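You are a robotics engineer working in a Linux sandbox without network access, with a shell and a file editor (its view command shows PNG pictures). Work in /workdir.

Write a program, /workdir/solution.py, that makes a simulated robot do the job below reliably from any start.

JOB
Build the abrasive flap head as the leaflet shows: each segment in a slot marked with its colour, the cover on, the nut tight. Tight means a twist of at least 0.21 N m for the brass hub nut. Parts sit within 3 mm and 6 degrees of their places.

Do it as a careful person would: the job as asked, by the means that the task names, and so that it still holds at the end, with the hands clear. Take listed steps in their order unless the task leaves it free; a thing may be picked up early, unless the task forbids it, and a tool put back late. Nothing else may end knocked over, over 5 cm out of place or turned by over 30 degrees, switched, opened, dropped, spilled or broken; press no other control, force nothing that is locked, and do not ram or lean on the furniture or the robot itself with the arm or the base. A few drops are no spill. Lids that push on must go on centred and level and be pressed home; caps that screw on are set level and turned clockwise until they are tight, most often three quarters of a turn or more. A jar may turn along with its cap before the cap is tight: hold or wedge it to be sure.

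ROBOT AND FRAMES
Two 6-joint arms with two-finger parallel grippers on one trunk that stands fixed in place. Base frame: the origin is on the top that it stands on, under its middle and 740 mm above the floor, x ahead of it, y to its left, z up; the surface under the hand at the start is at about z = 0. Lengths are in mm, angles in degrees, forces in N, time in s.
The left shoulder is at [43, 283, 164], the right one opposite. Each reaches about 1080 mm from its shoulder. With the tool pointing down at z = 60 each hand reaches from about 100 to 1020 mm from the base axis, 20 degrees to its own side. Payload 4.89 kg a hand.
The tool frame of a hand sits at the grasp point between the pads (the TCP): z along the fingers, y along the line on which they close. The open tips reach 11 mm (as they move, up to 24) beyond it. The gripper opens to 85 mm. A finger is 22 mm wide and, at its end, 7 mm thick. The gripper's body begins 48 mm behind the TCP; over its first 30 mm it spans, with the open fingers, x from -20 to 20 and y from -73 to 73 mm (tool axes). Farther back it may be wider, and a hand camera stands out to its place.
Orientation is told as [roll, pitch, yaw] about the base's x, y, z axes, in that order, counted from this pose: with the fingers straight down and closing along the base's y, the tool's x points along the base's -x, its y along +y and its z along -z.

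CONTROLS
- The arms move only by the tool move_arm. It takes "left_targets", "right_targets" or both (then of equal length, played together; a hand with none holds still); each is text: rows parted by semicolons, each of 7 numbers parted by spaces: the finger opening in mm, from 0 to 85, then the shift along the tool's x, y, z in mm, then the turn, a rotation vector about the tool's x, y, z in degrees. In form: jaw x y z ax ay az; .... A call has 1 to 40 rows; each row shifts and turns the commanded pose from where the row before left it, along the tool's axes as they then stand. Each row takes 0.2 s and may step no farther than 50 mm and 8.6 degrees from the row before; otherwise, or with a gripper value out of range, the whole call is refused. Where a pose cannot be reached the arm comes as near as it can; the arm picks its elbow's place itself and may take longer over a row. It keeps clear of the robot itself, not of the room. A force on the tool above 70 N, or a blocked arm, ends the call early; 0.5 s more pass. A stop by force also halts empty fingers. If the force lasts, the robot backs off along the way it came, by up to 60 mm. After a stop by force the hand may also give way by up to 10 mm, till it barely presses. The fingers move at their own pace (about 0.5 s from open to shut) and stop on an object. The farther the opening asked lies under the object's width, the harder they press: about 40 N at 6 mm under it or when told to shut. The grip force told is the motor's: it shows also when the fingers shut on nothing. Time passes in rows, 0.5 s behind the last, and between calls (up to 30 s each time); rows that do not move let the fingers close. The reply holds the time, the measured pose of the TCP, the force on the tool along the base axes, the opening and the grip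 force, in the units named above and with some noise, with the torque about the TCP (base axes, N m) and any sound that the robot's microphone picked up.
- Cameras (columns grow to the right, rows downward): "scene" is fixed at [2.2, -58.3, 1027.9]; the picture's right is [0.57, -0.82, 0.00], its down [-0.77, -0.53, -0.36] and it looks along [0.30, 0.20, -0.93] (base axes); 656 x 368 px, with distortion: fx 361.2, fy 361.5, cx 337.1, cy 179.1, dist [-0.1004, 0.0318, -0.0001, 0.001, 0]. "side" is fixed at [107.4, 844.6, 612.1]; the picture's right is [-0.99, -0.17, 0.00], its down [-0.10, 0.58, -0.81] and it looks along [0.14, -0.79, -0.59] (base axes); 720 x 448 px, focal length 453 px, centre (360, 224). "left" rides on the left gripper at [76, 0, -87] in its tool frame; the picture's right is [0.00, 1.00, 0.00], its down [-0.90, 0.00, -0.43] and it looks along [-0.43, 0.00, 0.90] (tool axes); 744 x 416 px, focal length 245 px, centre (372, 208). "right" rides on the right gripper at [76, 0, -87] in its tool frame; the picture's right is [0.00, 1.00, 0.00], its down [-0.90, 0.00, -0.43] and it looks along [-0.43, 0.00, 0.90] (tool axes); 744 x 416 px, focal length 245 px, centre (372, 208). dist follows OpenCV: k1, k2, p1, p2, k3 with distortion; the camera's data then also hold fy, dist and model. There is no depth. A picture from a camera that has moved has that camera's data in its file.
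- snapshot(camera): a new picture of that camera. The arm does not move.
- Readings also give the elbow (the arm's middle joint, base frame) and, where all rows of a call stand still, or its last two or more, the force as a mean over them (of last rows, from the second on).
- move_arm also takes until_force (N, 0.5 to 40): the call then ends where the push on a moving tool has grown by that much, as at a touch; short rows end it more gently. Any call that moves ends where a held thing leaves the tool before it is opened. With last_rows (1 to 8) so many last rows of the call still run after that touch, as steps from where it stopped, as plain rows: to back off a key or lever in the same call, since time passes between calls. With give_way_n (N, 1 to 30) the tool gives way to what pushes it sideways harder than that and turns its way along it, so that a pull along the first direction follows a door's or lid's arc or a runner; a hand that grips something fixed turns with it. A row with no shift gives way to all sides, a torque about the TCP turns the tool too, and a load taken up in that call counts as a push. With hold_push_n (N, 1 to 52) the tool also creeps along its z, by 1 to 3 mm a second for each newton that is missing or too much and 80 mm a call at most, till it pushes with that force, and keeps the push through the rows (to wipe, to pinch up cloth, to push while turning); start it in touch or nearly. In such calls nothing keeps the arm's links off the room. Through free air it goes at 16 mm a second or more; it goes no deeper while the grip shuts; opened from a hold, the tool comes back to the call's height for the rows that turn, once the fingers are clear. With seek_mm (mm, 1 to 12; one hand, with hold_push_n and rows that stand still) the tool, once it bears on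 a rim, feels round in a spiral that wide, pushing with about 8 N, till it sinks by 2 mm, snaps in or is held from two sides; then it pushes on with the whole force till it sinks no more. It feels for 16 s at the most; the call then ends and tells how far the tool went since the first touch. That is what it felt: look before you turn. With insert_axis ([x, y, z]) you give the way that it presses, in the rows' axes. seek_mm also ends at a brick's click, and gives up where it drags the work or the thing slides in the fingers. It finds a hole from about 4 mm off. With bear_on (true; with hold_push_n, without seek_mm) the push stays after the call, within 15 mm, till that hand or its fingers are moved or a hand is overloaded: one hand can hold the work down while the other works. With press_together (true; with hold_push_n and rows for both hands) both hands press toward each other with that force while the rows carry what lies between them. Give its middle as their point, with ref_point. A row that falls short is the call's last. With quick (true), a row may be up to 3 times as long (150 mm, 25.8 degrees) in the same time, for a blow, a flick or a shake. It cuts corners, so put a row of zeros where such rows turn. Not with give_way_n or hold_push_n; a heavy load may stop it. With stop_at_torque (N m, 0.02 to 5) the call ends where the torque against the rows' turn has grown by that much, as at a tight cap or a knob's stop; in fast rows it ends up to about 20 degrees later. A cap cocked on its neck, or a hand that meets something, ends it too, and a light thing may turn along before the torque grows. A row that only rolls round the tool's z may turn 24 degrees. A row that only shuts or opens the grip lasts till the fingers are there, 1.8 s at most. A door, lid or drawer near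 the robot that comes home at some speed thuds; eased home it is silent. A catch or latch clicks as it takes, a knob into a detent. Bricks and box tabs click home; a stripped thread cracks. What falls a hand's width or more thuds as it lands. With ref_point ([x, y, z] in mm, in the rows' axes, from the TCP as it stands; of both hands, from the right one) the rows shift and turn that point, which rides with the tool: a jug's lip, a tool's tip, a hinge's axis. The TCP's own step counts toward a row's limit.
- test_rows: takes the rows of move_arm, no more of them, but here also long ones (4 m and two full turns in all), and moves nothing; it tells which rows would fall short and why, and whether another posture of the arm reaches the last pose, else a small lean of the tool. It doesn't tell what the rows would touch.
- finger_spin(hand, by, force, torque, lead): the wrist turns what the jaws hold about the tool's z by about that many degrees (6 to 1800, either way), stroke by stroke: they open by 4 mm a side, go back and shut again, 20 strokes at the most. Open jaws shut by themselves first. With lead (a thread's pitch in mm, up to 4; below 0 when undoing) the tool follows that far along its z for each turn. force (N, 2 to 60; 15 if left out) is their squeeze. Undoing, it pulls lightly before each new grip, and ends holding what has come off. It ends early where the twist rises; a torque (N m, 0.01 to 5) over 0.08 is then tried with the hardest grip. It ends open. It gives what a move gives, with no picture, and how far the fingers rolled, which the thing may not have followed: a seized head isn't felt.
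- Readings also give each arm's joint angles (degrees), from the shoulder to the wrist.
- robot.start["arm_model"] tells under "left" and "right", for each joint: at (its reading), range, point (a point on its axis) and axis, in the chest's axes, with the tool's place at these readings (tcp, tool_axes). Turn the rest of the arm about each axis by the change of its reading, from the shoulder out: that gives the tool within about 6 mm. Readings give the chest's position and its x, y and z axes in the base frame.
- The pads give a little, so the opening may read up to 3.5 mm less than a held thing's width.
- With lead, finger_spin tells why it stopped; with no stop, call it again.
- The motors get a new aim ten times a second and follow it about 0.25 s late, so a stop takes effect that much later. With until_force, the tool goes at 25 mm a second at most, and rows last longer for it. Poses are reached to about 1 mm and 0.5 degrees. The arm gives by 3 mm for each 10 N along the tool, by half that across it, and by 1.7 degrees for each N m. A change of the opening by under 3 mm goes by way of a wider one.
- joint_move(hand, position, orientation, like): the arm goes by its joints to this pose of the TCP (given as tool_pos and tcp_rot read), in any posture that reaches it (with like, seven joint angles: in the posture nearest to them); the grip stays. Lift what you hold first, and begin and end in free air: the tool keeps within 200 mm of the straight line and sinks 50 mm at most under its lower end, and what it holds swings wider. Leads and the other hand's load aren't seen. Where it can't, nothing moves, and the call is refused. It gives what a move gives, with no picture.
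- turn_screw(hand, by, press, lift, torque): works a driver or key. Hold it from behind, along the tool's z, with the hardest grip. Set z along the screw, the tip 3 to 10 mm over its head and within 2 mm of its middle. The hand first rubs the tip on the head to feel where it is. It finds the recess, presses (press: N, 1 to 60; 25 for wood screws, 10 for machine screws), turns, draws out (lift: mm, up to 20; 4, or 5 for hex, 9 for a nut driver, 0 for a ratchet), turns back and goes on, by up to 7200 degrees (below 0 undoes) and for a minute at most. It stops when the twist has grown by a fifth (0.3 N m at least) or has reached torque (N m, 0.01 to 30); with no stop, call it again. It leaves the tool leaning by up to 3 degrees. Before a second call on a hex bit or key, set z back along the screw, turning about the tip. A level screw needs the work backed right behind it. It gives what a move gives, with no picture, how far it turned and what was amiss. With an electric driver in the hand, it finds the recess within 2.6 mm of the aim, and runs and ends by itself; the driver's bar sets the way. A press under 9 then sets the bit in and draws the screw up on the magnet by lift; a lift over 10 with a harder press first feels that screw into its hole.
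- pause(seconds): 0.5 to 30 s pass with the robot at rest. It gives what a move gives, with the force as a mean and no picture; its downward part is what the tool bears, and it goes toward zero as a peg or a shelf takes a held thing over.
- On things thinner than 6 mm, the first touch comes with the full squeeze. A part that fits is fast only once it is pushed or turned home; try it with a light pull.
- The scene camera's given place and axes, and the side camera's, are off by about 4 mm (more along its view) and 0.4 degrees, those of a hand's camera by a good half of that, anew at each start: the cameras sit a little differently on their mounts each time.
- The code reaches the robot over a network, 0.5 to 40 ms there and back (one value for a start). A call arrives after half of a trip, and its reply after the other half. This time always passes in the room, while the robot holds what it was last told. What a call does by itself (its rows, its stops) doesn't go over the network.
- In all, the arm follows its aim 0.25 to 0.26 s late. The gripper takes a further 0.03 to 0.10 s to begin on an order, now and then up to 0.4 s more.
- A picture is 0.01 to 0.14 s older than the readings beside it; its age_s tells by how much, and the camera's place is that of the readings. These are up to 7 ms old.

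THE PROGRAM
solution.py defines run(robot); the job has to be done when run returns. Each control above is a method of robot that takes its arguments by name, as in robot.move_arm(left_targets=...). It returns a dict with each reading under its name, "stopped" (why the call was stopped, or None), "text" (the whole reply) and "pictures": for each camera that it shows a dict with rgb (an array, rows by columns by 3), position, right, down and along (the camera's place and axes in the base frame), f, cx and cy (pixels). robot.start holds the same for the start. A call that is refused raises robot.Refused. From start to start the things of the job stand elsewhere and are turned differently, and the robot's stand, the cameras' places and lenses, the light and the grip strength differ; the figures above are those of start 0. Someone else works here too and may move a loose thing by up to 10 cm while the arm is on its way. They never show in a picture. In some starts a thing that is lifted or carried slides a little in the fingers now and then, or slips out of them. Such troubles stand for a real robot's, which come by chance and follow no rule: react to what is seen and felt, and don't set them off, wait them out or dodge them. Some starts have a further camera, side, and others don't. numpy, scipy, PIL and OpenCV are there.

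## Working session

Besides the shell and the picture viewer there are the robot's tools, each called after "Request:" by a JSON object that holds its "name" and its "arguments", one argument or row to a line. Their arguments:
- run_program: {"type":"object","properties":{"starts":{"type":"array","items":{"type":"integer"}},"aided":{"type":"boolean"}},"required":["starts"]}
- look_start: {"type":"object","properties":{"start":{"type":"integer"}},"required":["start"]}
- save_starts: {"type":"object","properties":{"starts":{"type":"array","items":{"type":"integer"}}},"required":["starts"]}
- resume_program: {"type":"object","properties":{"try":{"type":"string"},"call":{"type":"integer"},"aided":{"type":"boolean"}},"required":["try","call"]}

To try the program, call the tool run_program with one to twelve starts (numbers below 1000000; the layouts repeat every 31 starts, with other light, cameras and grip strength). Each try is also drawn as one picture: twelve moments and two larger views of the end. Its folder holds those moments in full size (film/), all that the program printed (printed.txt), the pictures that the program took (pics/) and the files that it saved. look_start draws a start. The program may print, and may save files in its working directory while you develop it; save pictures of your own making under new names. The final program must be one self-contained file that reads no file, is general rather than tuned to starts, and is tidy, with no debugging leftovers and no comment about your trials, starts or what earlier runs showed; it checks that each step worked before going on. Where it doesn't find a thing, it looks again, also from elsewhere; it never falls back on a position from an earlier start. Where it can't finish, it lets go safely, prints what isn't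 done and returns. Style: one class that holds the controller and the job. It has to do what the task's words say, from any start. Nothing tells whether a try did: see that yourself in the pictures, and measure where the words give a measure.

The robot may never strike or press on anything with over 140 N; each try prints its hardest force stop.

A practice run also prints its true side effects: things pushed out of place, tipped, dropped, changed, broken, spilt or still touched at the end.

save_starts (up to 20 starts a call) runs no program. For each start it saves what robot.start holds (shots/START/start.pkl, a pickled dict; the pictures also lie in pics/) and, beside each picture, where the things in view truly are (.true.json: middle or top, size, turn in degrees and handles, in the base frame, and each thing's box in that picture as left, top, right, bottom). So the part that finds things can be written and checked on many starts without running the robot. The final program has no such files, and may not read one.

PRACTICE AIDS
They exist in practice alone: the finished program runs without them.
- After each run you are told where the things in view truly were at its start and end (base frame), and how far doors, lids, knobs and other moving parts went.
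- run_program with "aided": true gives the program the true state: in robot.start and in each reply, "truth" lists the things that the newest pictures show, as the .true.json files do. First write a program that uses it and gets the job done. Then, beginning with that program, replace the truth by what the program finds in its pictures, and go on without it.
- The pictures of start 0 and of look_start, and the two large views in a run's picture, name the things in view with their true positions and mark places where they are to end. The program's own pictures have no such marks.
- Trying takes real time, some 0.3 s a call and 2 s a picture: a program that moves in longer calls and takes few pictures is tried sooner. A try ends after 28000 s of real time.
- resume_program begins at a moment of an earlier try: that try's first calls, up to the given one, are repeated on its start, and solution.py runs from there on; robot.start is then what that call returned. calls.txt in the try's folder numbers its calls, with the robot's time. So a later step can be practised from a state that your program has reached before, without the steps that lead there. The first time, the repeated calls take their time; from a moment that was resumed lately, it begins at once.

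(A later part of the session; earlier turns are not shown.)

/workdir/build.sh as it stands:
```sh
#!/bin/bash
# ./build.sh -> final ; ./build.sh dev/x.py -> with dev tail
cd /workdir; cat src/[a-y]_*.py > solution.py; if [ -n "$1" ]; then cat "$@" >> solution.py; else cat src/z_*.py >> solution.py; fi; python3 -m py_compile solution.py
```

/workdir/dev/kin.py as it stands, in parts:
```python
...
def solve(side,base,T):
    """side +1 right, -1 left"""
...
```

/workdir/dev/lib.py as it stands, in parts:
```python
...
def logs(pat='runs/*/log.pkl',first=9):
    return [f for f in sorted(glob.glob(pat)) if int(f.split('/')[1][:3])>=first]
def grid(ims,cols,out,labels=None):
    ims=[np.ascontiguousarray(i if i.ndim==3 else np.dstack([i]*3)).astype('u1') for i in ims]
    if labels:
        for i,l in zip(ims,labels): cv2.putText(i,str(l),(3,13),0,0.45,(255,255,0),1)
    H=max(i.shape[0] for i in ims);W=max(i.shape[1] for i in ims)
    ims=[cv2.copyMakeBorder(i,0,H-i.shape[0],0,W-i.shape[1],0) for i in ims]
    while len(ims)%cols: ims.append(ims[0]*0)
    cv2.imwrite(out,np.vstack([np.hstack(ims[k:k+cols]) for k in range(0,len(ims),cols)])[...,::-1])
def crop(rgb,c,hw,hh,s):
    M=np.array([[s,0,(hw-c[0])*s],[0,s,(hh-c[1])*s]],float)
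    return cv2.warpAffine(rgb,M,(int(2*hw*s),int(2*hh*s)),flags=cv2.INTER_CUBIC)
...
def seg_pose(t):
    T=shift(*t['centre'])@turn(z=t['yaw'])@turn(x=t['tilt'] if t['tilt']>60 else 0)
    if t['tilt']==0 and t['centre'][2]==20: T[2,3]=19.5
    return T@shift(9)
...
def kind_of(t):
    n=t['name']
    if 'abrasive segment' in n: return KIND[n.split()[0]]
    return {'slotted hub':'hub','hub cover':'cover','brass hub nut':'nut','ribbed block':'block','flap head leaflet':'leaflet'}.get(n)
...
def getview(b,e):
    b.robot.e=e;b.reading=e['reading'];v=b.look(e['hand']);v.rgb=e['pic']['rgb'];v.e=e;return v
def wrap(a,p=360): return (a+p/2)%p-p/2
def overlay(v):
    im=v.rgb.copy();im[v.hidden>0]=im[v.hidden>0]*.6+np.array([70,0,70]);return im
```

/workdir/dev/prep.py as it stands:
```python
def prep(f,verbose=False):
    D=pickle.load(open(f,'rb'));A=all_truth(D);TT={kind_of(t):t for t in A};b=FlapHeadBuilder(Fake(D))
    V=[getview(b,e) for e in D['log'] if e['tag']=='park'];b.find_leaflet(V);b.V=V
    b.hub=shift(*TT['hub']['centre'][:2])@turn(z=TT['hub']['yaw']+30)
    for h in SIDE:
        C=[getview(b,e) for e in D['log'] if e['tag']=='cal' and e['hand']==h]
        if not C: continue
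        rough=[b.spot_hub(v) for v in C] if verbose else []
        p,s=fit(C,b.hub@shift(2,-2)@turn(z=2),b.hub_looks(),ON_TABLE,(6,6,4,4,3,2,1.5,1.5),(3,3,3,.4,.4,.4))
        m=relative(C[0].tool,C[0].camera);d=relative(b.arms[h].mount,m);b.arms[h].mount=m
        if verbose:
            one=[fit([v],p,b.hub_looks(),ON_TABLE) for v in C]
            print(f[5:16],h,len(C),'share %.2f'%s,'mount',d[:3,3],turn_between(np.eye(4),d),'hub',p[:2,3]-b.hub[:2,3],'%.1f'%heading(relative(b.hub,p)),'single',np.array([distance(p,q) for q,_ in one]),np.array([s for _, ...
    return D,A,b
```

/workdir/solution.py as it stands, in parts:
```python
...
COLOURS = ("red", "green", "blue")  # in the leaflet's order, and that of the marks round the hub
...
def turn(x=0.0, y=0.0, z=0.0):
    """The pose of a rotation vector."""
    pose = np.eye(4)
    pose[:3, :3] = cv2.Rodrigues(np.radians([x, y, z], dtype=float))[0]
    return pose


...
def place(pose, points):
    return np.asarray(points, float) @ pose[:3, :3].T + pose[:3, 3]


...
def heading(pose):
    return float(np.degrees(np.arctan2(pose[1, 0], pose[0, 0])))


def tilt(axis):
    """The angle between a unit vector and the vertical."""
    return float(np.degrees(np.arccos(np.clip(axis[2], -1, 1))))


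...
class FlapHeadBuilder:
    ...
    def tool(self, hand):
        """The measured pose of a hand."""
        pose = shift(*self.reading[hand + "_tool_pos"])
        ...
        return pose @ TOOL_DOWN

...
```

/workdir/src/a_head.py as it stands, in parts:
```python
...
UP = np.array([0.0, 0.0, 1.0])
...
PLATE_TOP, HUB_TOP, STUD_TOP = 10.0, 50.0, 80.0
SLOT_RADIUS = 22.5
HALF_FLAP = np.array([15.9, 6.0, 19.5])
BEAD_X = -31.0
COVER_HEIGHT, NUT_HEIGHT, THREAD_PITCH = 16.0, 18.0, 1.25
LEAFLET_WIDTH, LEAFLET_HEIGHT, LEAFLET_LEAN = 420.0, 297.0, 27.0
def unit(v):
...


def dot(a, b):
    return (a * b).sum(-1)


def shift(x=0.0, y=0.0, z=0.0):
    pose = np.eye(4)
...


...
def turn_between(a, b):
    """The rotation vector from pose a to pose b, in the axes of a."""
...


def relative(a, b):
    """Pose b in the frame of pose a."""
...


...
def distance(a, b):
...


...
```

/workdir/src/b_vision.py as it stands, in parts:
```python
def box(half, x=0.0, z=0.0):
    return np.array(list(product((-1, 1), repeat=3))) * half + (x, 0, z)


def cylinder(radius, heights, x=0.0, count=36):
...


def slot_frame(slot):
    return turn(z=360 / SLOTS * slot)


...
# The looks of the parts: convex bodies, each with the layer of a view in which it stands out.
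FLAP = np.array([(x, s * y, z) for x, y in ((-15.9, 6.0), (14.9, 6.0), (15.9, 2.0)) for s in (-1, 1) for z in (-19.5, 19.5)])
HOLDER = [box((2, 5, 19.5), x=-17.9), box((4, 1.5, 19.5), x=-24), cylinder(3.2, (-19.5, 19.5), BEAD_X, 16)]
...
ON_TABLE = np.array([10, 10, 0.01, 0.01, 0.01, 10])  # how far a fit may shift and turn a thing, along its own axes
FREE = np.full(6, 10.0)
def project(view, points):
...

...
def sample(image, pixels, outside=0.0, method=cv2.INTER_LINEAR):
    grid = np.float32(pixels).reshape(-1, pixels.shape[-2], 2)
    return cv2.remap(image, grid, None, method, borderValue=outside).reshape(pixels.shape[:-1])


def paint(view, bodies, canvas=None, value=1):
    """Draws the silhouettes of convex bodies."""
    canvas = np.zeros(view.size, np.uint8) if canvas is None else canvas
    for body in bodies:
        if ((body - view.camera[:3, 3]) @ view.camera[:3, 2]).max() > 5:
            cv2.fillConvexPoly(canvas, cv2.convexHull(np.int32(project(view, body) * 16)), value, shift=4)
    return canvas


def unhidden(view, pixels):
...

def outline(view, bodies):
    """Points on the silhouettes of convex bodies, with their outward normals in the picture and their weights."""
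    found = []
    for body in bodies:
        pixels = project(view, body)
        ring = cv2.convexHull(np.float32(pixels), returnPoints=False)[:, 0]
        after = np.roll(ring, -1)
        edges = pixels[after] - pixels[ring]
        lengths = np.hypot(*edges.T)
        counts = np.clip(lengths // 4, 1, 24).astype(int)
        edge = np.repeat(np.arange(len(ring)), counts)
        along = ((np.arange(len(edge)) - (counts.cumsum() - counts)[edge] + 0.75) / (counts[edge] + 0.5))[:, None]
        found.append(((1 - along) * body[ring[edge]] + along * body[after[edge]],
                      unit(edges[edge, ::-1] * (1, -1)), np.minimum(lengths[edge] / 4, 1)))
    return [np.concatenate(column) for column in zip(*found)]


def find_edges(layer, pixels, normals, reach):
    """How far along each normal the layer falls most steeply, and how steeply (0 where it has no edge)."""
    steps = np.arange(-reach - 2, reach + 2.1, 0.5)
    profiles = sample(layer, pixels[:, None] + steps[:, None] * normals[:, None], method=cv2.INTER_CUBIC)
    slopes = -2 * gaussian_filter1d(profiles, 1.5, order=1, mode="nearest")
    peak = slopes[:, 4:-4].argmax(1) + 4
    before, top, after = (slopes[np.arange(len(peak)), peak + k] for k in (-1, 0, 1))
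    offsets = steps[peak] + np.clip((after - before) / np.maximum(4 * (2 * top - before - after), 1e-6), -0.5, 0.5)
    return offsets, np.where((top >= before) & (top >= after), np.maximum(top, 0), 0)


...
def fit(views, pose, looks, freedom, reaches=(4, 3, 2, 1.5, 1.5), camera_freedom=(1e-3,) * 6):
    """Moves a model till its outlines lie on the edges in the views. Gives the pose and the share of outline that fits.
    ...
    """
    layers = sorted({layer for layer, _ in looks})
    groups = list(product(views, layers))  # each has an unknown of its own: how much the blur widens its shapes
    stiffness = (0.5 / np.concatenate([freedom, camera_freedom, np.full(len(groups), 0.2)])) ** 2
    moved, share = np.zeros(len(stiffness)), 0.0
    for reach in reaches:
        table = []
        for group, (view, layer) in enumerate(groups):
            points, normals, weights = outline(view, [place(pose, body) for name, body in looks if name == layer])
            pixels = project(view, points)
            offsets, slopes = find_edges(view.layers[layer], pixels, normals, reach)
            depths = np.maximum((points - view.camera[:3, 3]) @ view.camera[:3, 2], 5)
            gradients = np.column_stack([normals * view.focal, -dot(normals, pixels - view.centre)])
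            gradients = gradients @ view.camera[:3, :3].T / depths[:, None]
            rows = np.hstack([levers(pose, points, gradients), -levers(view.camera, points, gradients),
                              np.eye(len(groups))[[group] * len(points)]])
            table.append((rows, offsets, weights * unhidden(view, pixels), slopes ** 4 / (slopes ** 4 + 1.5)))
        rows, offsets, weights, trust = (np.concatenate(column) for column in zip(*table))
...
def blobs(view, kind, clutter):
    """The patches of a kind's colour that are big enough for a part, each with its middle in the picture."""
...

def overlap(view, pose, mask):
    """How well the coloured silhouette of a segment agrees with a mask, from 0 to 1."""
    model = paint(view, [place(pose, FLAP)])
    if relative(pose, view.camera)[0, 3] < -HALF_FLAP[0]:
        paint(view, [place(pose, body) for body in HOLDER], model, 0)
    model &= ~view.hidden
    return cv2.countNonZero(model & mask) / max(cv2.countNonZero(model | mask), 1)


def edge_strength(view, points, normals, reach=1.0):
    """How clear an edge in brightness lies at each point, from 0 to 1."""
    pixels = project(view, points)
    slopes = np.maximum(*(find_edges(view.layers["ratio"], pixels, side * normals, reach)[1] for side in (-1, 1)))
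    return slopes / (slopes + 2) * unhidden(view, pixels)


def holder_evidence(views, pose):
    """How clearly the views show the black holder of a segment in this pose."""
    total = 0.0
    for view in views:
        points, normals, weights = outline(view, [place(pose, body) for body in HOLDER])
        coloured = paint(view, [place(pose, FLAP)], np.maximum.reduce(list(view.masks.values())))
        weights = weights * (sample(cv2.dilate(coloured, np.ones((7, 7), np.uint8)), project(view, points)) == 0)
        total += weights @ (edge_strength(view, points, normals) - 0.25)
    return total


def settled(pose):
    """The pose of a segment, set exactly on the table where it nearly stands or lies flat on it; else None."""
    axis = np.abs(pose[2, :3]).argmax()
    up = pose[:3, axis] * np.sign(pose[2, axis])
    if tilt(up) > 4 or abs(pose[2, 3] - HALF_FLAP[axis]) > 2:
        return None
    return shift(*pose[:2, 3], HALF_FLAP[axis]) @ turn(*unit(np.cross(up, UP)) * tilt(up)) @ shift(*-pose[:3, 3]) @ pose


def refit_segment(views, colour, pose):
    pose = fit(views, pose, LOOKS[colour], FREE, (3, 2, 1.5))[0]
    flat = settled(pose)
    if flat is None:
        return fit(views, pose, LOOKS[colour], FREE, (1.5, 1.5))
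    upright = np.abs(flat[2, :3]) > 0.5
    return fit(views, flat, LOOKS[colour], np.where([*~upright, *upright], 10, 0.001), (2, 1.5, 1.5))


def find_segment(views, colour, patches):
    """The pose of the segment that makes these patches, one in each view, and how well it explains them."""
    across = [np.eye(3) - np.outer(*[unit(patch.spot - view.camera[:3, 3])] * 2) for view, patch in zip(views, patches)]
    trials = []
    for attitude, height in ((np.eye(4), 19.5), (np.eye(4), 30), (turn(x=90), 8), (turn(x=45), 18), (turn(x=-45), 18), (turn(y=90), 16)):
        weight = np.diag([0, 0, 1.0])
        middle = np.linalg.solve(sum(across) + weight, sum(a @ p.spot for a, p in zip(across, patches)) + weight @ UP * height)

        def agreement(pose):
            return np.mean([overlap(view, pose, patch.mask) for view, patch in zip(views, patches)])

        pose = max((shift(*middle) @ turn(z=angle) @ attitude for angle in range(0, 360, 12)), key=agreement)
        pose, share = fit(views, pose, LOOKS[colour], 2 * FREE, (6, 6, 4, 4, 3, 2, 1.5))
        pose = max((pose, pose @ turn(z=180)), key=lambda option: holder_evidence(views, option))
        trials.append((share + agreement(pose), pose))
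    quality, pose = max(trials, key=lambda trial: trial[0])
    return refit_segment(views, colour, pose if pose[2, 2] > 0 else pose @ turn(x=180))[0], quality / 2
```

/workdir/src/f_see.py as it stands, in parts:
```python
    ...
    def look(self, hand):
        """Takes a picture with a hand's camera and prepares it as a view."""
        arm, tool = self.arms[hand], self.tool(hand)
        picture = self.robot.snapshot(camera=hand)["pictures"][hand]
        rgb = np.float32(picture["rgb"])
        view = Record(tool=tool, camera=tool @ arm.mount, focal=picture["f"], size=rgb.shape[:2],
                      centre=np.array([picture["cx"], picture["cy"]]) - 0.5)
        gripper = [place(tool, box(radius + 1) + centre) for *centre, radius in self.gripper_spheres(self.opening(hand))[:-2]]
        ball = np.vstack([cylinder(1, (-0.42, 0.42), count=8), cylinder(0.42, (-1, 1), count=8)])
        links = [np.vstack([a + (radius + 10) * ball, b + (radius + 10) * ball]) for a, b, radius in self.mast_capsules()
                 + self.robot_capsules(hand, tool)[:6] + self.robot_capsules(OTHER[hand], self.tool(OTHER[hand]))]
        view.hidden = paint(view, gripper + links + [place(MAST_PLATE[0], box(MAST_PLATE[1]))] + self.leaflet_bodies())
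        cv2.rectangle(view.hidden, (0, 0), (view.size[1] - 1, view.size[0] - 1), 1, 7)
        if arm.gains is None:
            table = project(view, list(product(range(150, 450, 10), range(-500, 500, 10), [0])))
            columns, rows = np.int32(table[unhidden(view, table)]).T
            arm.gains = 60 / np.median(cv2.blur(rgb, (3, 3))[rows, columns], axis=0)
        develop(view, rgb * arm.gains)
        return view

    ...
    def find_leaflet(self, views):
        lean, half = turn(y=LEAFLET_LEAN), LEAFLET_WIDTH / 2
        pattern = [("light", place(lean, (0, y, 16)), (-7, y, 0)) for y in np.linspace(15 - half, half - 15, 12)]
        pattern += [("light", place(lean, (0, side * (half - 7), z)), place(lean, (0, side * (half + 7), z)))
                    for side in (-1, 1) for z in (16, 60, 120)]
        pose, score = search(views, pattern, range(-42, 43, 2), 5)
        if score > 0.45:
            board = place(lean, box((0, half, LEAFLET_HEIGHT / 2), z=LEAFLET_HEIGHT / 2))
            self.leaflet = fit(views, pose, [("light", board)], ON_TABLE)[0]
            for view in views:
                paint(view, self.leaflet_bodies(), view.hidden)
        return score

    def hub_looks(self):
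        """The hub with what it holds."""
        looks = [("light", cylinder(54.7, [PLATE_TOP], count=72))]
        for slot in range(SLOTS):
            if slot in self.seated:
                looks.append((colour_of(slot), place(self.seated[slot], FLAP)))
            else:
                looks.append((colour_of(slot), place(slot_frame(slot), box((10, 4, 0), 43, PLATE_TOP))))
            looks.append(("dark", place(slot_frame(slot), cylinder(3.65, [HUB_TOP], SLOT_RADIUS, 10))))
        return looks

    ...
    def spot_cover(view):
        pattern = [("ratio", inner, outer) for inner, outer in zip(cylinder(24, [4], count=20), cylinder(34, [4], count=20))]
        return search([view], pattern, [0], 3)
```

```bash
cd /workdir && python3 - <<'EOF'
s=open('/workdir/src/b_vision.py').read()
s=s.replace("""        if ((body - view.camera[:3, 3]) @ view.camera[:3, 2]).max() > 5:
            cv2.fillConvexPoly(canvas, cv2.convexHull(np.int32(project(view, body) * 16)), value, shift=4)
""","""        depths = (body - view.camera[:3, 3]) @ view.camera[:3, 2] - 20
        ahead = depths > 0
        if ahead.any():
            share = depths[ahead, None] / (depths[ahead, None] - depths[~ahead])
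            cut = body[ahead, None] + share[..., None] * (body[~ahead] - body[ahead, None])
            pixels = project(view, np.vstack([body[ahead], cut.reshape(-1, 3)]))
            cv2.fillConvexPoly(canvas, cv2.convexHull(np.int32(pixels * 16)), value, shift=4)
""")
open('/workdir/src/b_vision.py','w').write(s)
EOF
./build.sh dev/none.py
cat > dev/t_seg.py <<'EOF'
exec(open('dev/lib.py').read())
from solution import *
exec(open('dev/prep.py').read())
ims=[];lb=[];E=[];keep=[]
for k,f in enumerate(logs()):
    D,A,b=prep(f);G={}
    for e in D['log']:
        if e['tag'][0]=='look': G.setdefault(e['tag'][1],[]).append(e)
    for i,es in G.items():
        if len(es)<2: continue
        V=[getview(b,e) for e in es];c0=es[0]['tag'][2]['centre']
        for t in A:
            kd=kind_of(t);d0=np.hypot(*np.subtract(t['centre'],c0)[:2])
            if kd not in COLOURS or d0>100: continue
            T=seg_pose(t);P=[];W=[]
            for v in V:
                B=[p for p in blobs(v,kd,paint(v,[place(b.hub,cylinder(56,(0,10))),place(b.hub,cylinder(32,(0,51)))])) if np.hypot(*(p.spot-T[:3,3])[:2])<30]
                if B: P.append(max(B,key=lambda p:p.mask.sum()));W.append(v)
            if not P: print('none',f,t['centre'],d0);continue
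            t0=time.time();p,q=find_segment(W,kd,P);dt=time.time()-t0
            ev=holder_evidence(W,p),holder_evidence(W,p@turn(z=180))
            err=place(p,[-9,0,0])-place(T,[-9,0,0]);dy=wrap(heading(p)-t['yaw']);dtl=abs(90-tilt(p[:3,2]))-abs(90-t['tilt'])
            bad=np.abs(err).max()>1.2 or abs(dy)>2 or abs(dtl)>2
            if not bad: E.append((*(err@T[:3,:3]),dy,q,ev[0]-ev[1],dt))
            if d0==0: keep.append((f,i,p))
            if bad or q<.75 or t['tilt'] or ev[0]-ev[1]<8:
                print(f[5:16],i,kd,'d%3.0f'%d0,len(W),t['tilt'],'err',err,'yaw %.1f tilt %.1f q %.2f ev %.0f %.0f'%(dy,dtl,q,*ev),'BAD'*int(bad))
            if bad or q<.7:
                for v in W:
                    im=overlay(v);c=project(v,T[:3,3]);im=crop(im,c,55,55,2)
                    pts=project(v,outline(v,[place(p,x) for x in[FLAP]+HOLDER])[0])
                    for u in (pts-c+55)*2: cv2.circle(im,tuple(np.int32(u)),1,(255,255,0),-1)
                    ims.append(im);lb.append(f[14:16]+' %d %s'%(i,kd))
E=np.array(E);print(len(E),E.mean(0),E.std(0),E.min(0),sep='\n')
pickle.dump(keep,open('dev/keep.pkl','wb'))
if ims: grid(ims[:40],8,'v/a.png',lb)
EOF
time python3 dev/t_seg.py
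```

```text
009_start28 2 red d 99 1 96 err [-3.63  0.44  5.68] yaw -0.2 tilt 0.7 q 0.92 ev 11 -2 BAD
009_start28 3 green d 99 1 0 err [5.1  6.46 1.02] yaw -6.3 tilt -31.6 q 0.58 ev -1 -16 BAD
009_start28 3 green d 62 2 0 err [-0.97 -0.16  0.  ] yaw -1.5 tilt 0.0 q 0.85 ev 3 0 
009_start28 3 red d  0 2 96 err [0.31 0.22 1.35] yaw 0.2 tilt -0.9 q 0.87 ev 44 -3 BAD
009_start28 6 blue d  0 2 90 err [-0.02  0.38  0.35] yaw 0.1 tilt 0.9 q 0.87 ev 31 -14 
009_start6/ 0 blue d  0 2 90 err [ 0.75 -0.3   0.32] yaw -0.1 tilt 1.1 q 0.86 ev 34 -11 
009_start6/ 2 green d 64 1 0 err [ 16.9   -1.95 -20.87] yaw -3.4 tilt -9.2 q 0.83 ev -0 -3 BAD
013_start17 0 red d 97 2 21 err [0.44 0.63 1.32] yaw -0.6 tilt 0.1 q 0.83 ev 2 -7 BAD
013_start17 1 red d  0 2 21 err [0.04 0.25 1.69] yaw -0.6 tilt -0.1 q 0.81 ev 3 -4 BAD
013_start17 2 red d 82 2 21 err [-0.11  0.33  1.17] yaw 0.1 tilt 0.3 q 0.82 ev 12 -7 
013_start17 5 red d  0 2 90 err [ 0.16 -0.34  0.  ] yaw -0.2 tilt 0.0 q 0.88 ev 61 -14 
013_start2/ 3 red d  0 2 90 err [0.68 0.37 0.  ] yaw 0.2 tilt 0.0 q 0.89 ev 68 -8 
013_start21 3 red d 58 2 0 err [-1.27  0.98  2.47] yaw -1.0 tilt -2.5 q 0.78 ev 8 -6 BAD
013_start22 2 red d 98 2 0 err [-4.13  7.72  2.11] yaw -50.5 tilt -70.9 q 0.55 ev -2 -9 BAD
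013_start26 4 red d  0 2 97 err [0.48 0.69 0.22] yaw 1.3 tilt 1.0 q 0.87 ev 52 -2 
013_start3/ 2 blue d  0 2 102 err [-0.18  0.33  0.57] yaw -0.1 tilt 0.2 q 0.93 ev 22 -8 
013_start3/ 3 green d 87 2 0 err [-1.26  5.66  7.14] yaw 21.3 tilt -78.4 q 0.45 ev 6 -9 BAD
68
[ 0.16  0.08  0.02 -0.1   0.89 28.85  0.11]
[ 0.35  0.32  0.18  0.49  0.04 13.7   0.  ]
[-0.54 -0.6  -0.79 -1.52  0.81  2.26  0.11]
real	0m22.306s
user	0m26.347s
sys	0m1.105s
```

View /workdir/v/a.png

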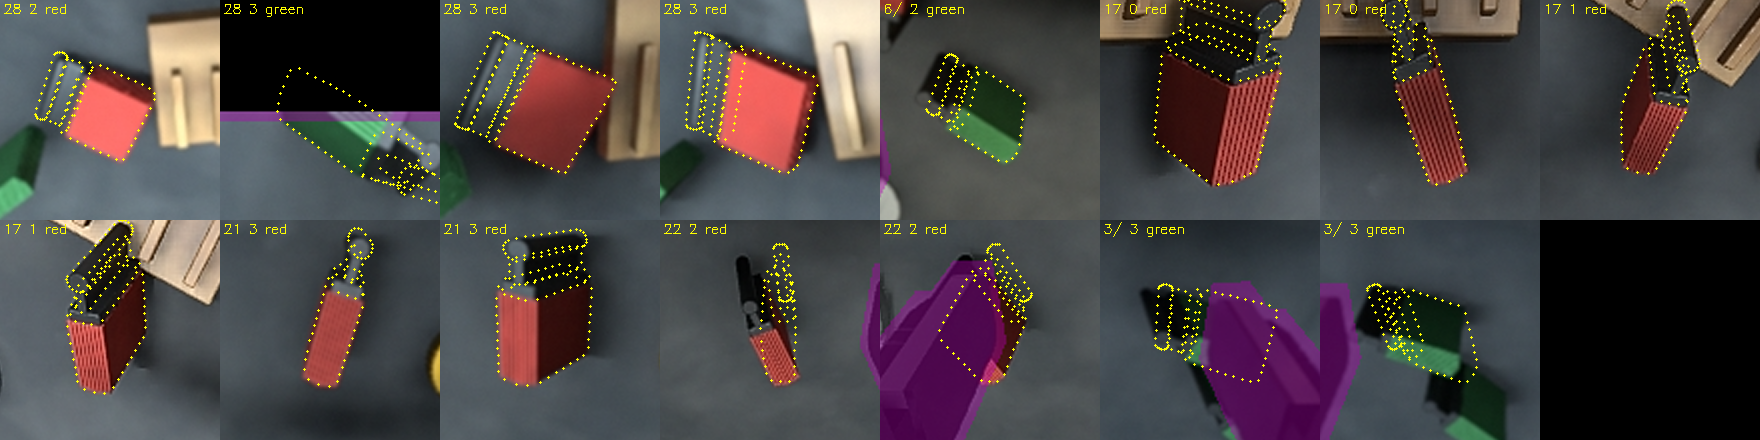

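```bash
cd /workdir && python3 - <<'EOF'
s=open('/workdir/src/b_vision.py').read()
a=s.index("def box(");b=s.index("def slot_frame")
s=s[:a]+'''def prism(corners, low, high):
    """A convex body: its corners counter-clockwise, first below and then above."""
    return np.array([(x, y, z) for z in (low, high) for x, y in corners])


def box(half, x=0.0, z=0.0):
    return prism([(-1, 1), (-1, -1), (1, -1), (1, 1)], -1.0, 1.0) * half + (x, 0, z)


def ring(radius, height, count):
    angles = np.linspace(0, 2 * np.pi, count, endpoint=False)
    return np.column_stack([radius * np.cos(angles), radius * np.sin(angles), np.full(count, height)])


def cylinder(radius, low, high, x=0.0, count=36):
    return prism(ring(radius / np.cos(np.pi / count), 0, count)[:, :2] + (x, 0), low, high)


'''+s[b:]
a=s.index("FLAP = np");b=s.index("HUES =")
s=s[:a]+'''FLAP = prism([(-15.9, 6), (-15.9, -6), (14.9, -6), (15.9, -2), (15.9, 2), (14.9, 6)], -19.5, 19.5)
HOLDER = [box((2, 5, 19.5), x=-17.9), box((4, 1.5, 19.5), x=-24), cylinder(3.2, -19.5, 19.5, BEAD_X, 16)]
LOOKS = {colour: [(colour, FLAP)] for colour in COLOURS}
LOOKS["cover"] = [("light", cylinder(29, 0, 4))]
LOOKS["nut"] = [("nut", cylinder(16, 0, NUT_HEIGHT))]
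'''+s[b:]
a=s.index("def outline(");b=s.index("def find_edges")
s=s[:a]+'''def outline(view, bodies, first_side=True):
    """Points round the faces of prisms that a view shows, with their outward normals in the picture and their weights.

    The first side can be left out: on the flaps it is covered by their black holder.
    """
    edges = []
    for body in bodies:
        low, high = np.split(body, 2)
        next_low, next_high = np.roll(low, -1, axis=0), np.roll(high, -1, axis=0)
        up, eye = np.cross(low[1] - low[0], low[2] - low[1]), view.camera[:3, 3]
        top, bottom = up @ (eye - high[0]) > 0, up @ (eye - low[0]) < 0
        sides = dot(np.cross(next_low - low, up), eye - low) > 0
        sides[0] &= first_side
        for a, b, left, right in ((high, next_high, top, sides), (low, next_low, sides, bottom), (high, low, sides, np.roll(sides, 1))):
            edges += [np.stack([a, b], 1)[left & ~right], np.stack([b, a], 1)[right & ~left]]
    edges = np.concatenate(edges)
    runs = np.diff(project(view, edges), axis=1)[:, 0]
    lengths = np.hypot(*runs.T)
    counts = np.clip(lengths // 4, 1, 24).astype(int)
    edge = np.repeat(np.arange(len(edges)), counts)
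    along = ((np.arange(len(edge)) - (counts.cumsum() - counts)[edge] + 0.75) / (counts[edge] + 0.5))[:, None]
    return (1 - along) * edges[edge, 0] + along * edges[edge, 1], unit(runs[edge, ::-1] * (-1, 1)), np.minimum(lengths[edge] / 4, 1)


'''+s[b:]
s=s.replace("if name == layer])\n","if name == layer], layer not in COLOURS)\n")
a=s.index("def overlap(");b=s.index("def edge_strength")
s=s[:a]+'''def overlap(views, colour, pose):
    """How well the coloured silhouette of a segment agrees with what the views show in and round it, from 0 to 1."""
    shares = []
    for view in views:
        middle = np.int32(np.clip(project(view, pose[:3, 3]), 0, view.size[::-1]))
        half = int(40 * view.focal / distance(view.camera, pose)) + 1
        window = tuple(slice(max(0, at - half), at + half) for at in middle[::-1])
        model = paint(view, [place(pose, FLAP)])
        near = cv2.dilate(model[window], np.ones((half // 2 | 1,) * 2, np.uint8)) & ~view.hidden[window]
        if relative(pose, view.camera)[0, 3] < -HALF_FLAP[0]:
            paint(view, [place(pose, body) for body in HOLDER], model, 0)
        model, mask = model[window] & near, view.masks[colour][window] & near
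        shares.append((model & mask).sum() / max((model | mask).sum(), 1))
    return float(np.mean(shares))


'''+s[b:]
a=s.index("def holder_evidence(");b=s.index("def settled")
s=s[:a]+'''def holder_evidence(views, colour, pose):
    """How clearly the views show the black holder of a segment in this pose."""
    total = 100 * overlap(views, colour, pose)
    for view in views:
        points, normals, weights = outline(view, [place(pose, body) for body in HOLDER])
        pixels, square = project(view, points), np.ones((5, 5), np.uint8)
        flaps = cv2.dilate(paint(view, [place(pose, FLAP)], view.masks[colour].copy()), square)
        inner = cv2.erode(paint(view, [place(pose, body) for body in HOLDER]), square)
        tinted = np.maximum.reduce(list(view.masks.values()))
        evidence = np.where(sample(inner, pixels), (sample(view.layers["light"], pixels) < 8) / 2 - sample(tinted, pixels),
                            edge_strength(view, points, normals) - 0.25)
        total += (weights * (sample(flaps, pixels) == 0) * unhidden(view, pixels)) @ evidence
    return total


'''+s[b:]
a=s.index("def find_segment(")
s=s[:a]+'''def find_segment(views, colour, spots):
    """The pose of the segment that the views show toward these spots, one for each, and how well it fits (1 at best)."""
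    across = [np.eye(3) - np.outer(*[unit(spot - view.camera[:3, 3])] * 2) for view, spot in zip(views, spots)]
    trials = []
    for attitude, height in ((np.eye(4), 19.5), (np.eye(4), 30), (turn(x=90), 8), (turn(x=45), 18), (turn(x=-45), 18), (turn(y=90), 16)):
        middle = np.linalg.solve(sum(across) + np.outer(UP, UP), sum(map(np.dot, across, spots)) + UP * height)
        pose = max((shift(*middle) @ turn(z=angle) @ attitude for angle in range(0, 360, 12)),
                   key=lambda option: overlap(views, colour, option))
        for option in (pose, pose @ turn(z=180)):
            option, share = fit(views, option, LOOKS[colour], 2 * FREE, (6, 6, 4, 4, 3, 2, 1.5))
            trials.append(((share + 2 * overlap(views, colour, option)) / 3, option))
    quality, pose = max(trials, key=lambda trial: trial[0])
    pose = pose if pose[2, 2] > 0 else pose @ turn(x=180)
    options = [refit_segment(views, colour, option)[0] for option in (pose, pose @ turn(z=180))]
    return max(options, key=lambda option: holder_evidence(views, colour, option)), quality


'''
open('/workdir/src/b_vision.py','w').write(s)
s=open('/workdir/src/f_see.py').read()
s=s.replace("cylinder(1, (-0.42, 0.42), count=8), cylinder(0.42, (-1, 1), count=8)","cylinder(1, -0.42, 0.42, count=8), cylinder(0.42, -1, 1, count=8)")
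s=s.replace("cylinder(54.7, [PLATE_TOP], count=72)","cylinder(54.7, PLATE_TOP, PLATE_TOP, count=72)").replace("cylinder(3.65, [HUB_TOP], SLOT_RADIUS, 10)","cylinder(3.65, HUB_TOP, HUB_TOP, SLOT_RADIUS, 10)")
s=s.replace("zip(cylinder(24, [4], count=20), cylinder(34, [4], count=20))","zip(ring(24, 4, 20), ring(34, 4, 20))")
s=s.replace("board = place(lean, box((0, half, LEAFLET_HEIGHT / 2)","board = place(lean, box((0.5, half, LEAFLET_HEIGHT / 2)")
open('/workdir/src/f_see.py','w').write(s)
s=open('/workdir/dev/t_seg.py').read()
s=s.replace("find_segment(W,kd,P)","find_segment(W,kd,[x.spot for x in P])").replace("holder_evidence(W,p","holder_evidence(W,kd,p")
s=s.replace("if not bad: E.append((*(err@T[:3,:3]),dy,q,ev[0]-ev[1],dt))","fr=fit(W,p,LOOKS[kd],FREE)[0]\n            if not bad: E.append((*(err@T[:3,:3]),dy,q,ev[0]-ev[1],dt,*relative(p,fr)[:3,3],*turn_between(p,fr)))")
open('/workdir/dev/t_seg.py','w').write(s)
EOF
./build.sh dev/none.py; time python3 dev/t_seg.py
```

```text
Traceback (most recent call last):
  File "/workdir/dev/t_seg.py", line 17, in <module>
    B=[p for p in blobs(v,kd,paint(v,[place(b.hub,cylinder(56,(0,10))),place(b.hub,cylinder(32,(0,51)))])) if np.hypot(*(p.spot-T[:3,3])[:2])<30]
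                                                  ~~~~~~~~^^^^^^^^^^^
TypeError: cylinder() missing 1 required positional argument: 'high'

real	0m1.476s
user	0m1.925s
sys	0m0.187s
```

```bash
cd /workdir && sed -i 's/cylinder(56,(0,10))/cylinder(56,0,10)/; s/cylinder(32,(0,51))/cylinder(32,0,51)/' dev/t_seg.py; time python3 dev/t_seg.py
```

```text
009_start28 2 red d 99 1 96 err [-3.62  0.44  5.68] yaw -0.2 tilt 0.8 q 0.95 ev 102 81 BAD
009_start28 3 green d 99 1 0 err [ -2.48  -3.05 -12.6 ] yaw 26.4 tilt -90.0 q 0.52 ev 56 57 BAD
009_start28 3 red d  0 2 96 err [0.22 0.23 1.35] yaw 0.3 tilt -1.0 q 0.89 ev 108 52 BAD
009_start28 6 blue d  0 2 90 err [0.   0.37 0.35] yaw 0.1 tilt 1.0 q 0.90 ev 109 84 
009_start6/ 0 blue d  0 2 90 err [ 0.79 -0.17  0.74] yaw 0.4 tilt 0.4 q 0.91 ev 116 84 Traceback (most recent call last):
  File "/workdir/dev/t_seg.py", line 20, in <module>
    t0=time.time();p,q=find_segment(W,kd,[x.spot for x in P]);dt=time.time()-t0
                       ~~~~~~~~~~~~^^^^^^^^^^^^^^^^^^^^^^^^^^
  File "/workdir/solution.py", line 398, in find_segment
    option, share = fit(views, option, LOOKS[colour], 2 * FREE, (6, 6, 4, 4, 3, 2, 1.5))
                    ~~~^^^^^^^^^^^^^^^^^^^^^^^^^^^^^^^^^^^^^^^^^^^^^^^^^^^^^^^^^^^^^^^^^
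  File "/workdir/solution.py", line 263, in fit
    offsets, slopes = find_edges(view.layers[layer], pixels, normals, reach)
                      ~~~~~~~~~~^^^^^^^^^^^^^^^^^^^^^^^^^^^^^^^^^^^^^^^^^^^^
  File "/workdir/solution.py", line 236, in find_edges
    profiles = sample(layer, pixels[:, None] + steps[:, None] * normals[:, None], method=cv2.INTER_CUBIC)
  File "/workdir/solution.py", line 176, in sample
    return cv2.remap(image, grid, None, method, borderValue=outside).reshape(pixels.shape[:-1])
           ~~~~~~~~~^^^^^^^^^^^^^^^^^^^^^^^^^^^^^^^^^^^^^^^^^^^^^^^^
cv2.error: OpenCV(4.12.0) /io/opencv/modules/imgproc/src/imgwarp.cpp:1703: error: (-215:Assertion failed) !_map1.empty() in function 'remap'


real	0m4.886s
user	0m5.697s
sys	0m0.283s
```

```bash
cd /workdir && python3 - <<'EOF'
s=open('/workdir/src/b_vision.py').read()
s=s.replace("""    grid = np.float32(pixels).reshape""","""    if not pixels.size:
        return np.zeros(pixels.shape[:-1])
    grid = np.float32(pixels).reshape""")
open('/workdir/src/b_vision.py','w').write(s)
EOF
./build.sh dev/none.py; time python3 dev/t_seg.py
```

```text
009_start28 2 red d 99 1 96 err [-3.62  0.44  5.68] yaw -0.2 tilt 0.8 q 0.95 ev 102 81 BAD
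009_start28 3 green d 99 1 0 err [ -2.48  -3.05 -12.6 ] yaw 26.4 tilt -90.0 q 0.52 ev 56 57 BAD
009_start28 3 red d  0 2 96 err [0.22 0.23 1.35] yaw 0.3 tilt -1.0 q 0.89 ev 108 52 BAD
009_start28 6 blue d  0 2 90 err [0.   0.37 0.35] yaw 0.1 tilt 1.0 q 0.90 ev 109 84 
009_start6/ 0 blue d  0 2 90 err [ 0.79 -0.17  0.74] yaw 0.4 tilt 0.4 q 0.91 ev 116 84 
013_start13 4 red d 69 2 0 err [-1.9   0.61  0.27] yaw -0.2 tilt -5.0 q 0.87 ev 102 72 BAD
013_start17 0 red d 97 2 21 err [0.56 0.55 1.49] yaw -0.4 tilt -0.3 q 0.95 ev 120 74 BAD
013_start17 1 red d  0 2 21 err [-0.41  0.01  2.  ] yaw -0.4 tilt -0.9 q 0.92 ev 106 66 BAD
013_start17 2 red d 82 2 21 err [-0.05  0.35  1.3 ] yaw 0.1 tilt -0.3 q 0.94 ev 128 76 BAD
013_start17 5 red d  0 2 90 err [ 0.04 -0.31  0.  ] yaw -0.2 tilt 0.0 q 0.95 ev 122 85 
013_start2/ 3 red d  0 2 90 err [0.58 0.11 0.  ] yaw 0.1 tilt 0.0 q 0.96 ev 125 88 
013_start22 2 red d 98 2 0 err [12.83  4.52 17.59] yaw 130.0 tilt -41.8 q 0.56 ev 58 56 BAD
013_start26 4 red d  0 2 97 err [0.1  0.6  0.55] yaw -0.4 tilt 0.6 q 0.89 ev 121 74 
013_start3/ 2 blue d  0 2 102 err [-0.17  0.33  0.56] yaw -0.1 tilt 0.2 q 0.93 ev 122 88 
69
[ 0.14  0.02 -0.   -0.04  0.93 36.91  0.18 -0.11  0.03  0.55 -0.02  0.54 -0.08]
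[0.35 0.41 0.12 0.46 0.03 6.97 0.01 0.26 0.28 0.48 0.36 0.46 0.37]
[-0.67 -1.09 -0.81 -1.51  0.81 17.94  0.1  -1.23 -1.37 -0.39 -1.39 -0.19 -1.79]
real	0m30.528s
user	0m35.799s
sys	0m1.115s
```

```bash
cd /workdir && python3 - <<'EOF'
s=open('/workdir/src/b_vision.py').read()
a=s.index("def settled(");b=s.index("def find_segment")
s=s[:a]+'''def refit_segment(views, colour, pose):
    """Fits a segment anew, flat on the table where the views agree with that."""
    pose, share = fit(views, pose, LOOKS[colour], FREE)
    axis = np.abs(pose[2, :3]).argmax()
    up = pose[:3, axis] * np.sign(pose[2, axis])
    if tilt(up) > 8 or abs(pose[2, 3] - HALF_FLAP[axis]) > 3:
        return pose
    flat = shift(*pose[:2, 3], HALF_FLAP[axis]) @ turn(*unit(np.cross(up, UP)) * tilt(up)) @ shift(*-pose[:3, 3]) @ pose
    flat, flat_share = fit(views, flat, LOOKS[colour], sliding(flat), (2, 1.5, 1.5))
    return flat if flat_share > share - 0.15 else pose


def sliding(pose):
    """The freedom of a thing that stays level."""
    vertical = np.abs(pose[2, :3]) == np.abs(pose[2, :3]).max()
    return np.where([*~vertical, *vertical], 10, 0.001)


def chamfer_evidence(view, pose):
    """Positive where a view of a lying segment shows the bead's chamfer at the end that the pose has it."""
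    arc = ring(3.2, 0, 72)
    arc = arc[unit(arc) @ unit(relative(pose, view.camera)[:3, 3] - (BEAD_X, 0, 0)) > 0.35] + (BEAD_X, 0, 0)
    steps = []
    for end in (-1, 1):
        inner, outer = (sample(view.layers["ratio"], project(view, place(pose, arc + end * z * UP))) for z in (17.3, 18.6))
        steps.append(np.abs(gaussian_filter1d(outer - inner, 1.5)).mean())
    return float(np.log(steps[0] / steps[1]))


'''+s[b:]
s=s.replace("refit_segment(views, colour, option)[0]","refit_segment(views, colour, option)")
open('/workdir/src/b_vision.py','w').write(s)
EOF
./build.sh dev/none.py; python3 dev/t_seg.py | tail -4
cat > /tmp/a.py <<'EOF'
exec(open('dev/lib.py').read())
from solution import *
exec(open('dev/prep.py').read())
keep={(f,i):p for f,i,p in pickle.load(open('dev/keep.pkl','rb'))}
ims=[];lb=[];E=[]
for k,f in enumerate(logs()):
    D,A,b=prep(f)
    for e in D['log']:
        if e['tag'][0] not in('pre','bead'): continue
        t=e['tag'][2];kd=kind_of(t);v=getview(b,e)
        if kd in COLOURS:
            p=keep.get((f,e['tag'][1]))
            if p is None: continue
            if e['tag'][0]=='pre':
                q,s=fit([v],p,LOOKS[kd],sliding(p));E.append((*relative(p,q)[:3,3],heading(relative(p,q)),s,overlap([v],kd,q),holder_evidence([v],kd,q)-holder_evidence([v],kd,q@turn(z=180))))
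            else:
                q,s=fit([v],p,LOOKS[kd],np.array([2,1,2,1,2,1]),(8,6,4,3,2));ev=chamfer_evidence(v,q)
                print(f,e['tag'][1],e['tag'][3:],relative(p,q)[:3,3],turn_between(p,q),'%.2f ev %.2f'%(s,ev))
                g=np.dstack([*np.meshgrid(np.arange(-23,23,.125),np.arange(-36,-22,.125))]);P=np.dstack([g[...,1],np.sign(q[2,1])*np.sqrt(np.maximum(3.2**2-(g[...,1]+31)**2,0)),g[...,0]])
                im=sample(v.layers['ratio'],project(v,place(q,P)),method=cv2.INTER_CUBIC);im=(128+(im-np.median(im))*4).clip(0,255)
                for z in(-19.5,-18,18,19.5): im[:8,int((z+23)*8)]=255
                ims.append(im);lb.append('        %s %s %.2f'%(f[14:16],e['tag'][3:],ev))
        else:
            V=[getview(b,x) for x in D['log'] if x['tag'][:2]==('look',e['tag'][1])];T=shift(*t['centre'][:2])
            p,s=fit(V,T@shift(2,-2),LOOKS[kd],ON_TABLE,(6,4,3,2,1.5));q,s2=fit([v],p,LOOKS[kd],ON_TABLE);r,s3=fit(V,p,LOOKS[kd],FREE)
            print(f[5:16],kd,len(V),p[:2,3]-T[:2,3],'%.2f'%s,'pre',(q[:3,3]-p[:3,3])@v.tool[:3,:2],'%.2f'%s2,'free %.1f %.1f %.2f'%(r[2,3],tilt(r[:3,2]),s3),[(round(distance(x,p)),round(y,2)) for x,y in map(b.spot_cover,V+[v])] if kd=='cover' else [[round(np.linalg.norm((x.spot-p[:3,3])[:2])) for x in blobs(w,'nut',0*w.hidden)] for w in V+[v]])
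E=np.array(E);print(len(E),E.mean(0),E.std(0),E.min(0),E.max(0),sep='\n')
grid(ims,4,'v/a.png',lb)
EOF
python3 /tmp/a.py
```

```text
68
[ 0.15  0.03  0.03 -0.08  0.93 37.21  0.2  -0.09  0.02  0.47 -0.02  0.54 -0.  ]
[0.34 0.38 0.22 0.41 0.03 7.08 0.02 0.23 0.34 0.46 0.37 0.46 0.87]
[-0.67 -1.09 -0.96 -1.53  0.81 18.61  0.1  -1.03 -1.37 -0.38 -1.39 -0.17 -2.92]
009_start28 cover 2 [-0.44 -0.57] 0.81 pre [-0.4   0.06] 0.90 free 0.8 3.6 0.88 [(1, 1.0), (1, 1.0), (1, 1.0)]
runs/009_start28/log.pkl 3 (0, 68) [-0.15  0.11  0.44] [-0.2   0.38 -0.24] 0.98 ev -2.04
runs/009_start28/log.pkl 3 (180, 55) [0.48 1.03 0.85] [ 0.37 -0.01 -0.22] 0.97 ev -0.53
runs/009_start28/log.pkl 3 (180, 68) [ 0. -0. -0.] [0. 0. 0.] 0.00 ev 0.30
runs/009_start28/log.pkl 3 (180, 80) [ 0. -0. -0.] [0. 0. 0.] 0.00 ev -1.09
009_start28 nut 2 [-0.17 -0.39] 0.58 pre [0.86 0.15] 0.49 free -0.3 12.1 0.67 [[1], [4], [3]]
runs/009_start28/log.pkl 6 (0, 55) [-0.6   0.75 -0.32] [0.49 0.35 0.38] 0.99 ev 0.73
runs/009_start28/log.pkl 6 (0, 68) [-0.57  1.08 -0.38] [0.15 0.14 0.19] 0.99 ev 1.58
runs/009_start6/log.pkl 0 (0, 68) [-0.2  -0.51 -0.79] [0.   0.36 0.29] 0.99 ev 1.25
009_start6/ cover 2 [ 0.58 -0.16] 0.80 pre [-0.39  0.02] 0.95 free 0.7 3.1 0.95 [(1, 1.0), (1, 1.0), (1, 1.0)]
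009_start6/ nut 2 [-0.23 -0.23] 0.58 pre [-0.   -0.16] 0.54 free -1.6 10.7 0.57 [[1], [1], [2]]
013_start0/ cover 2 [-0.1   0.03] 0.76 pre [-0.27  0.35] 0.90 free 1.1 3.3 0.99 [(0, 1.0), (0, 1.0), (0, 1.0)]
013_start0/ nut 2 [-0.1  -0.38] 0.53 pre [0.59 0.37] 0.42 free -0.7 16.7 0.60 [[2], [1], [2]]
013_start1/ cover 2 [0.63 0.33] 0.84 pre [-0.57 -0.18] 0.92 free 0.7 3.1 0.97 [(2, 1.0), (2, 1.0), (2, 1.0)]
013_start12 cover 2 [ 0.61 -0.49] 0.89 pre [-0.59  0.02] 0.87 free 0.7 3.4 0.99 [(2, 1.0), (2, 1.0), (2, 1.0)]
013_start12 nut 2 [-0.22 -0.14] 0.53 pre [ 0.32 -0.26] 0.54 free -0.8 12.9 0.54 [[1], [2], [3]]
013_start13 cover 2 [-0.07  0.15] 0.85 pre [-0.2   0.07] 0.90 free 0.7 3.3 0.99 [(2, 1.0), (2, 1.0), (2, 1.0)]
013_start13 nut 2 [-0.49 -0.07] 0.50 pre [ 0.23 -0.05] 0.53 free -0.6 14.6 0.48 [[0], [1], [2]]
013_start17 cover 2 [-0.48  0.19] 0.75 pre [-0.62 -0.08] 0.84 free 1.1 4.1 0.88 [(1, 1.0), (1, 1.0), (1, 1.0)]
013_start17 nut 2 [-0.22 -0.44] 0.50 pre [ 0.43 -0.13] 0.49 free -0.7 15.1 0.56 [[0], [1], [2]]
013_start18 cover 2 [0.61 0.27] 0.99 pre [-0.12 -0.08] 0.79 free 0.2 3.5 0.99 [(1, 1.0), (1, 1.0), (1, 1.0)]
013_start2/ cover 2 [0.29 0.74] 0.73 pre [-0.49 -0.11] 0.92 free 1.3 3.4 0.95 [(1, 1.0), (1, 1.0), (1, 1.0)]
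runs/013_start2/log.pkl 3 (0, 80) [-0.41 -0.86 -0.17] [-0.24  0.09  0.35] 0.99 ev 1.28
013_start2/ nut 2 [ 0.03 -0.26] 0.53 pre [0.22 0.09] 0.50 free -1.2 13.9 0.57 [[1], [0], [3]]
013_start21 cover 2 [-0.08  0.67] 0.83 pre [ 0.06 -0.2 ] 0.84 free 0.8 3.2 0.92 [(1, 1.0), (1, 1.0), (2, 1.0)]
013_start21 nut 2 [-0.87  0.24] 0.50 pre [0.45 0.12] 0.39 free -1.4 5.9 0.53 [[1], [1], [3]]
013_start22 cover 2 [-0.02  0.28] 0.87 pre [-0.16 -0.14] 0.89 free 0.6 3.1 0.99 [(2, 1.0), (2, 1.0), (2, 1.0)]
013_start22 nut 2 [ 0.22 -0.55] 0.60 pre [0.72 0.27] 0.47 free -1.0 14.5 0.53 [[1], [2], [2]]
013_start26 cover 2 [ 0.07 -0.59] 0.77 pre [-0.53  0.15] 0.95 free 1.2 3.6 0.97 [(1, 1.0), (1, 1.0), (1, 1.0)]
runs/013_start26/log.pkl 4 (0, 68) [-0.11 -0.4  -0.07] [1.09 0.06 0.17] 0.99 ev -0.62
runs/013_start26/log.pkl 4 (0, 72) [-0.08 -0.49 -0.29] [1.32 0.12 0.2 ] 0.99 ev -0.88
runs/013_start26/log.pkl 4 (0, 80) [-0.01 -0.02 -0.02] [ 0.88 -0.01 -0.46] 0.99 ev -1.12
runs/013_start26/log.pkl 4 (180, 72) [ 0. -0.  0.] [0. 0. 0.] 0.00 ev -0.51
runs/013_start26/log.pkl 4 (180, 80) [0.32 0.07 0.55] [ 0.18  0.16 -0.07] 0.98 ev -1.57
013_start3/ cover 2 [ 0.38 -0.48] 0.80 pre [-0.38  0.42] 0.87 free 1.5 2.8 0.99 [(2, 1.0), (2, 1.0), (2, 1.0)]
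runs/013_start3/log.pkl 2 (0, 80) [ 0.13 -0.36  0.04] [-0.37  0.23 -1.73] 0.97 ev -1.28
runs/013_start3/log.pkl 2 (180, 68) [-0. -0.  0.] [0. 0. 0.] 0.00 ev 1.54
runs/013_start3/log.pkl 2 (180, 72) [ 0.   -0.    0.02] [-0. -0.  0.] 0.00 ev 1.37
runs/013_start3/log.pkl 2 (180, 80) [ 0.69 -0.16  0.65] [ 0.54  0.1  -0.36] 0.98 ev -1.99
013_start3/ nut 2 [0.32 0.1 ] 0.44 pre [ 0.52 -0.56] 0.51 free -1.2 6.1 0.46 [[1], [1], [2]]
013_start7/ cover 2 [ 0.21 -0.  ] 0.84 pre [-0.35  0.44] 0.79 free 0.7 3.2 0.99 [(1, 1.0), (1, 1.0), (1, 1.0)]
013_start7/ nut 2 [-0.4  -0.27] 0.55 pre [0.36 0.18] 0.42 free -1.1 15.0 0.65 [[2], [2], [3]]
33
[ 0.27 -0.02 -0.    0.03  0.94  0.85 33.23]
[0.38 0.22 0.   0.32 0.04 0.03 3.81]
[-0.85 -0.66 -0.   -0.67  0.81  0.78 17.14]
[ 1.17  0.4   0.    1.05  0.97  0.92 41.01]
```

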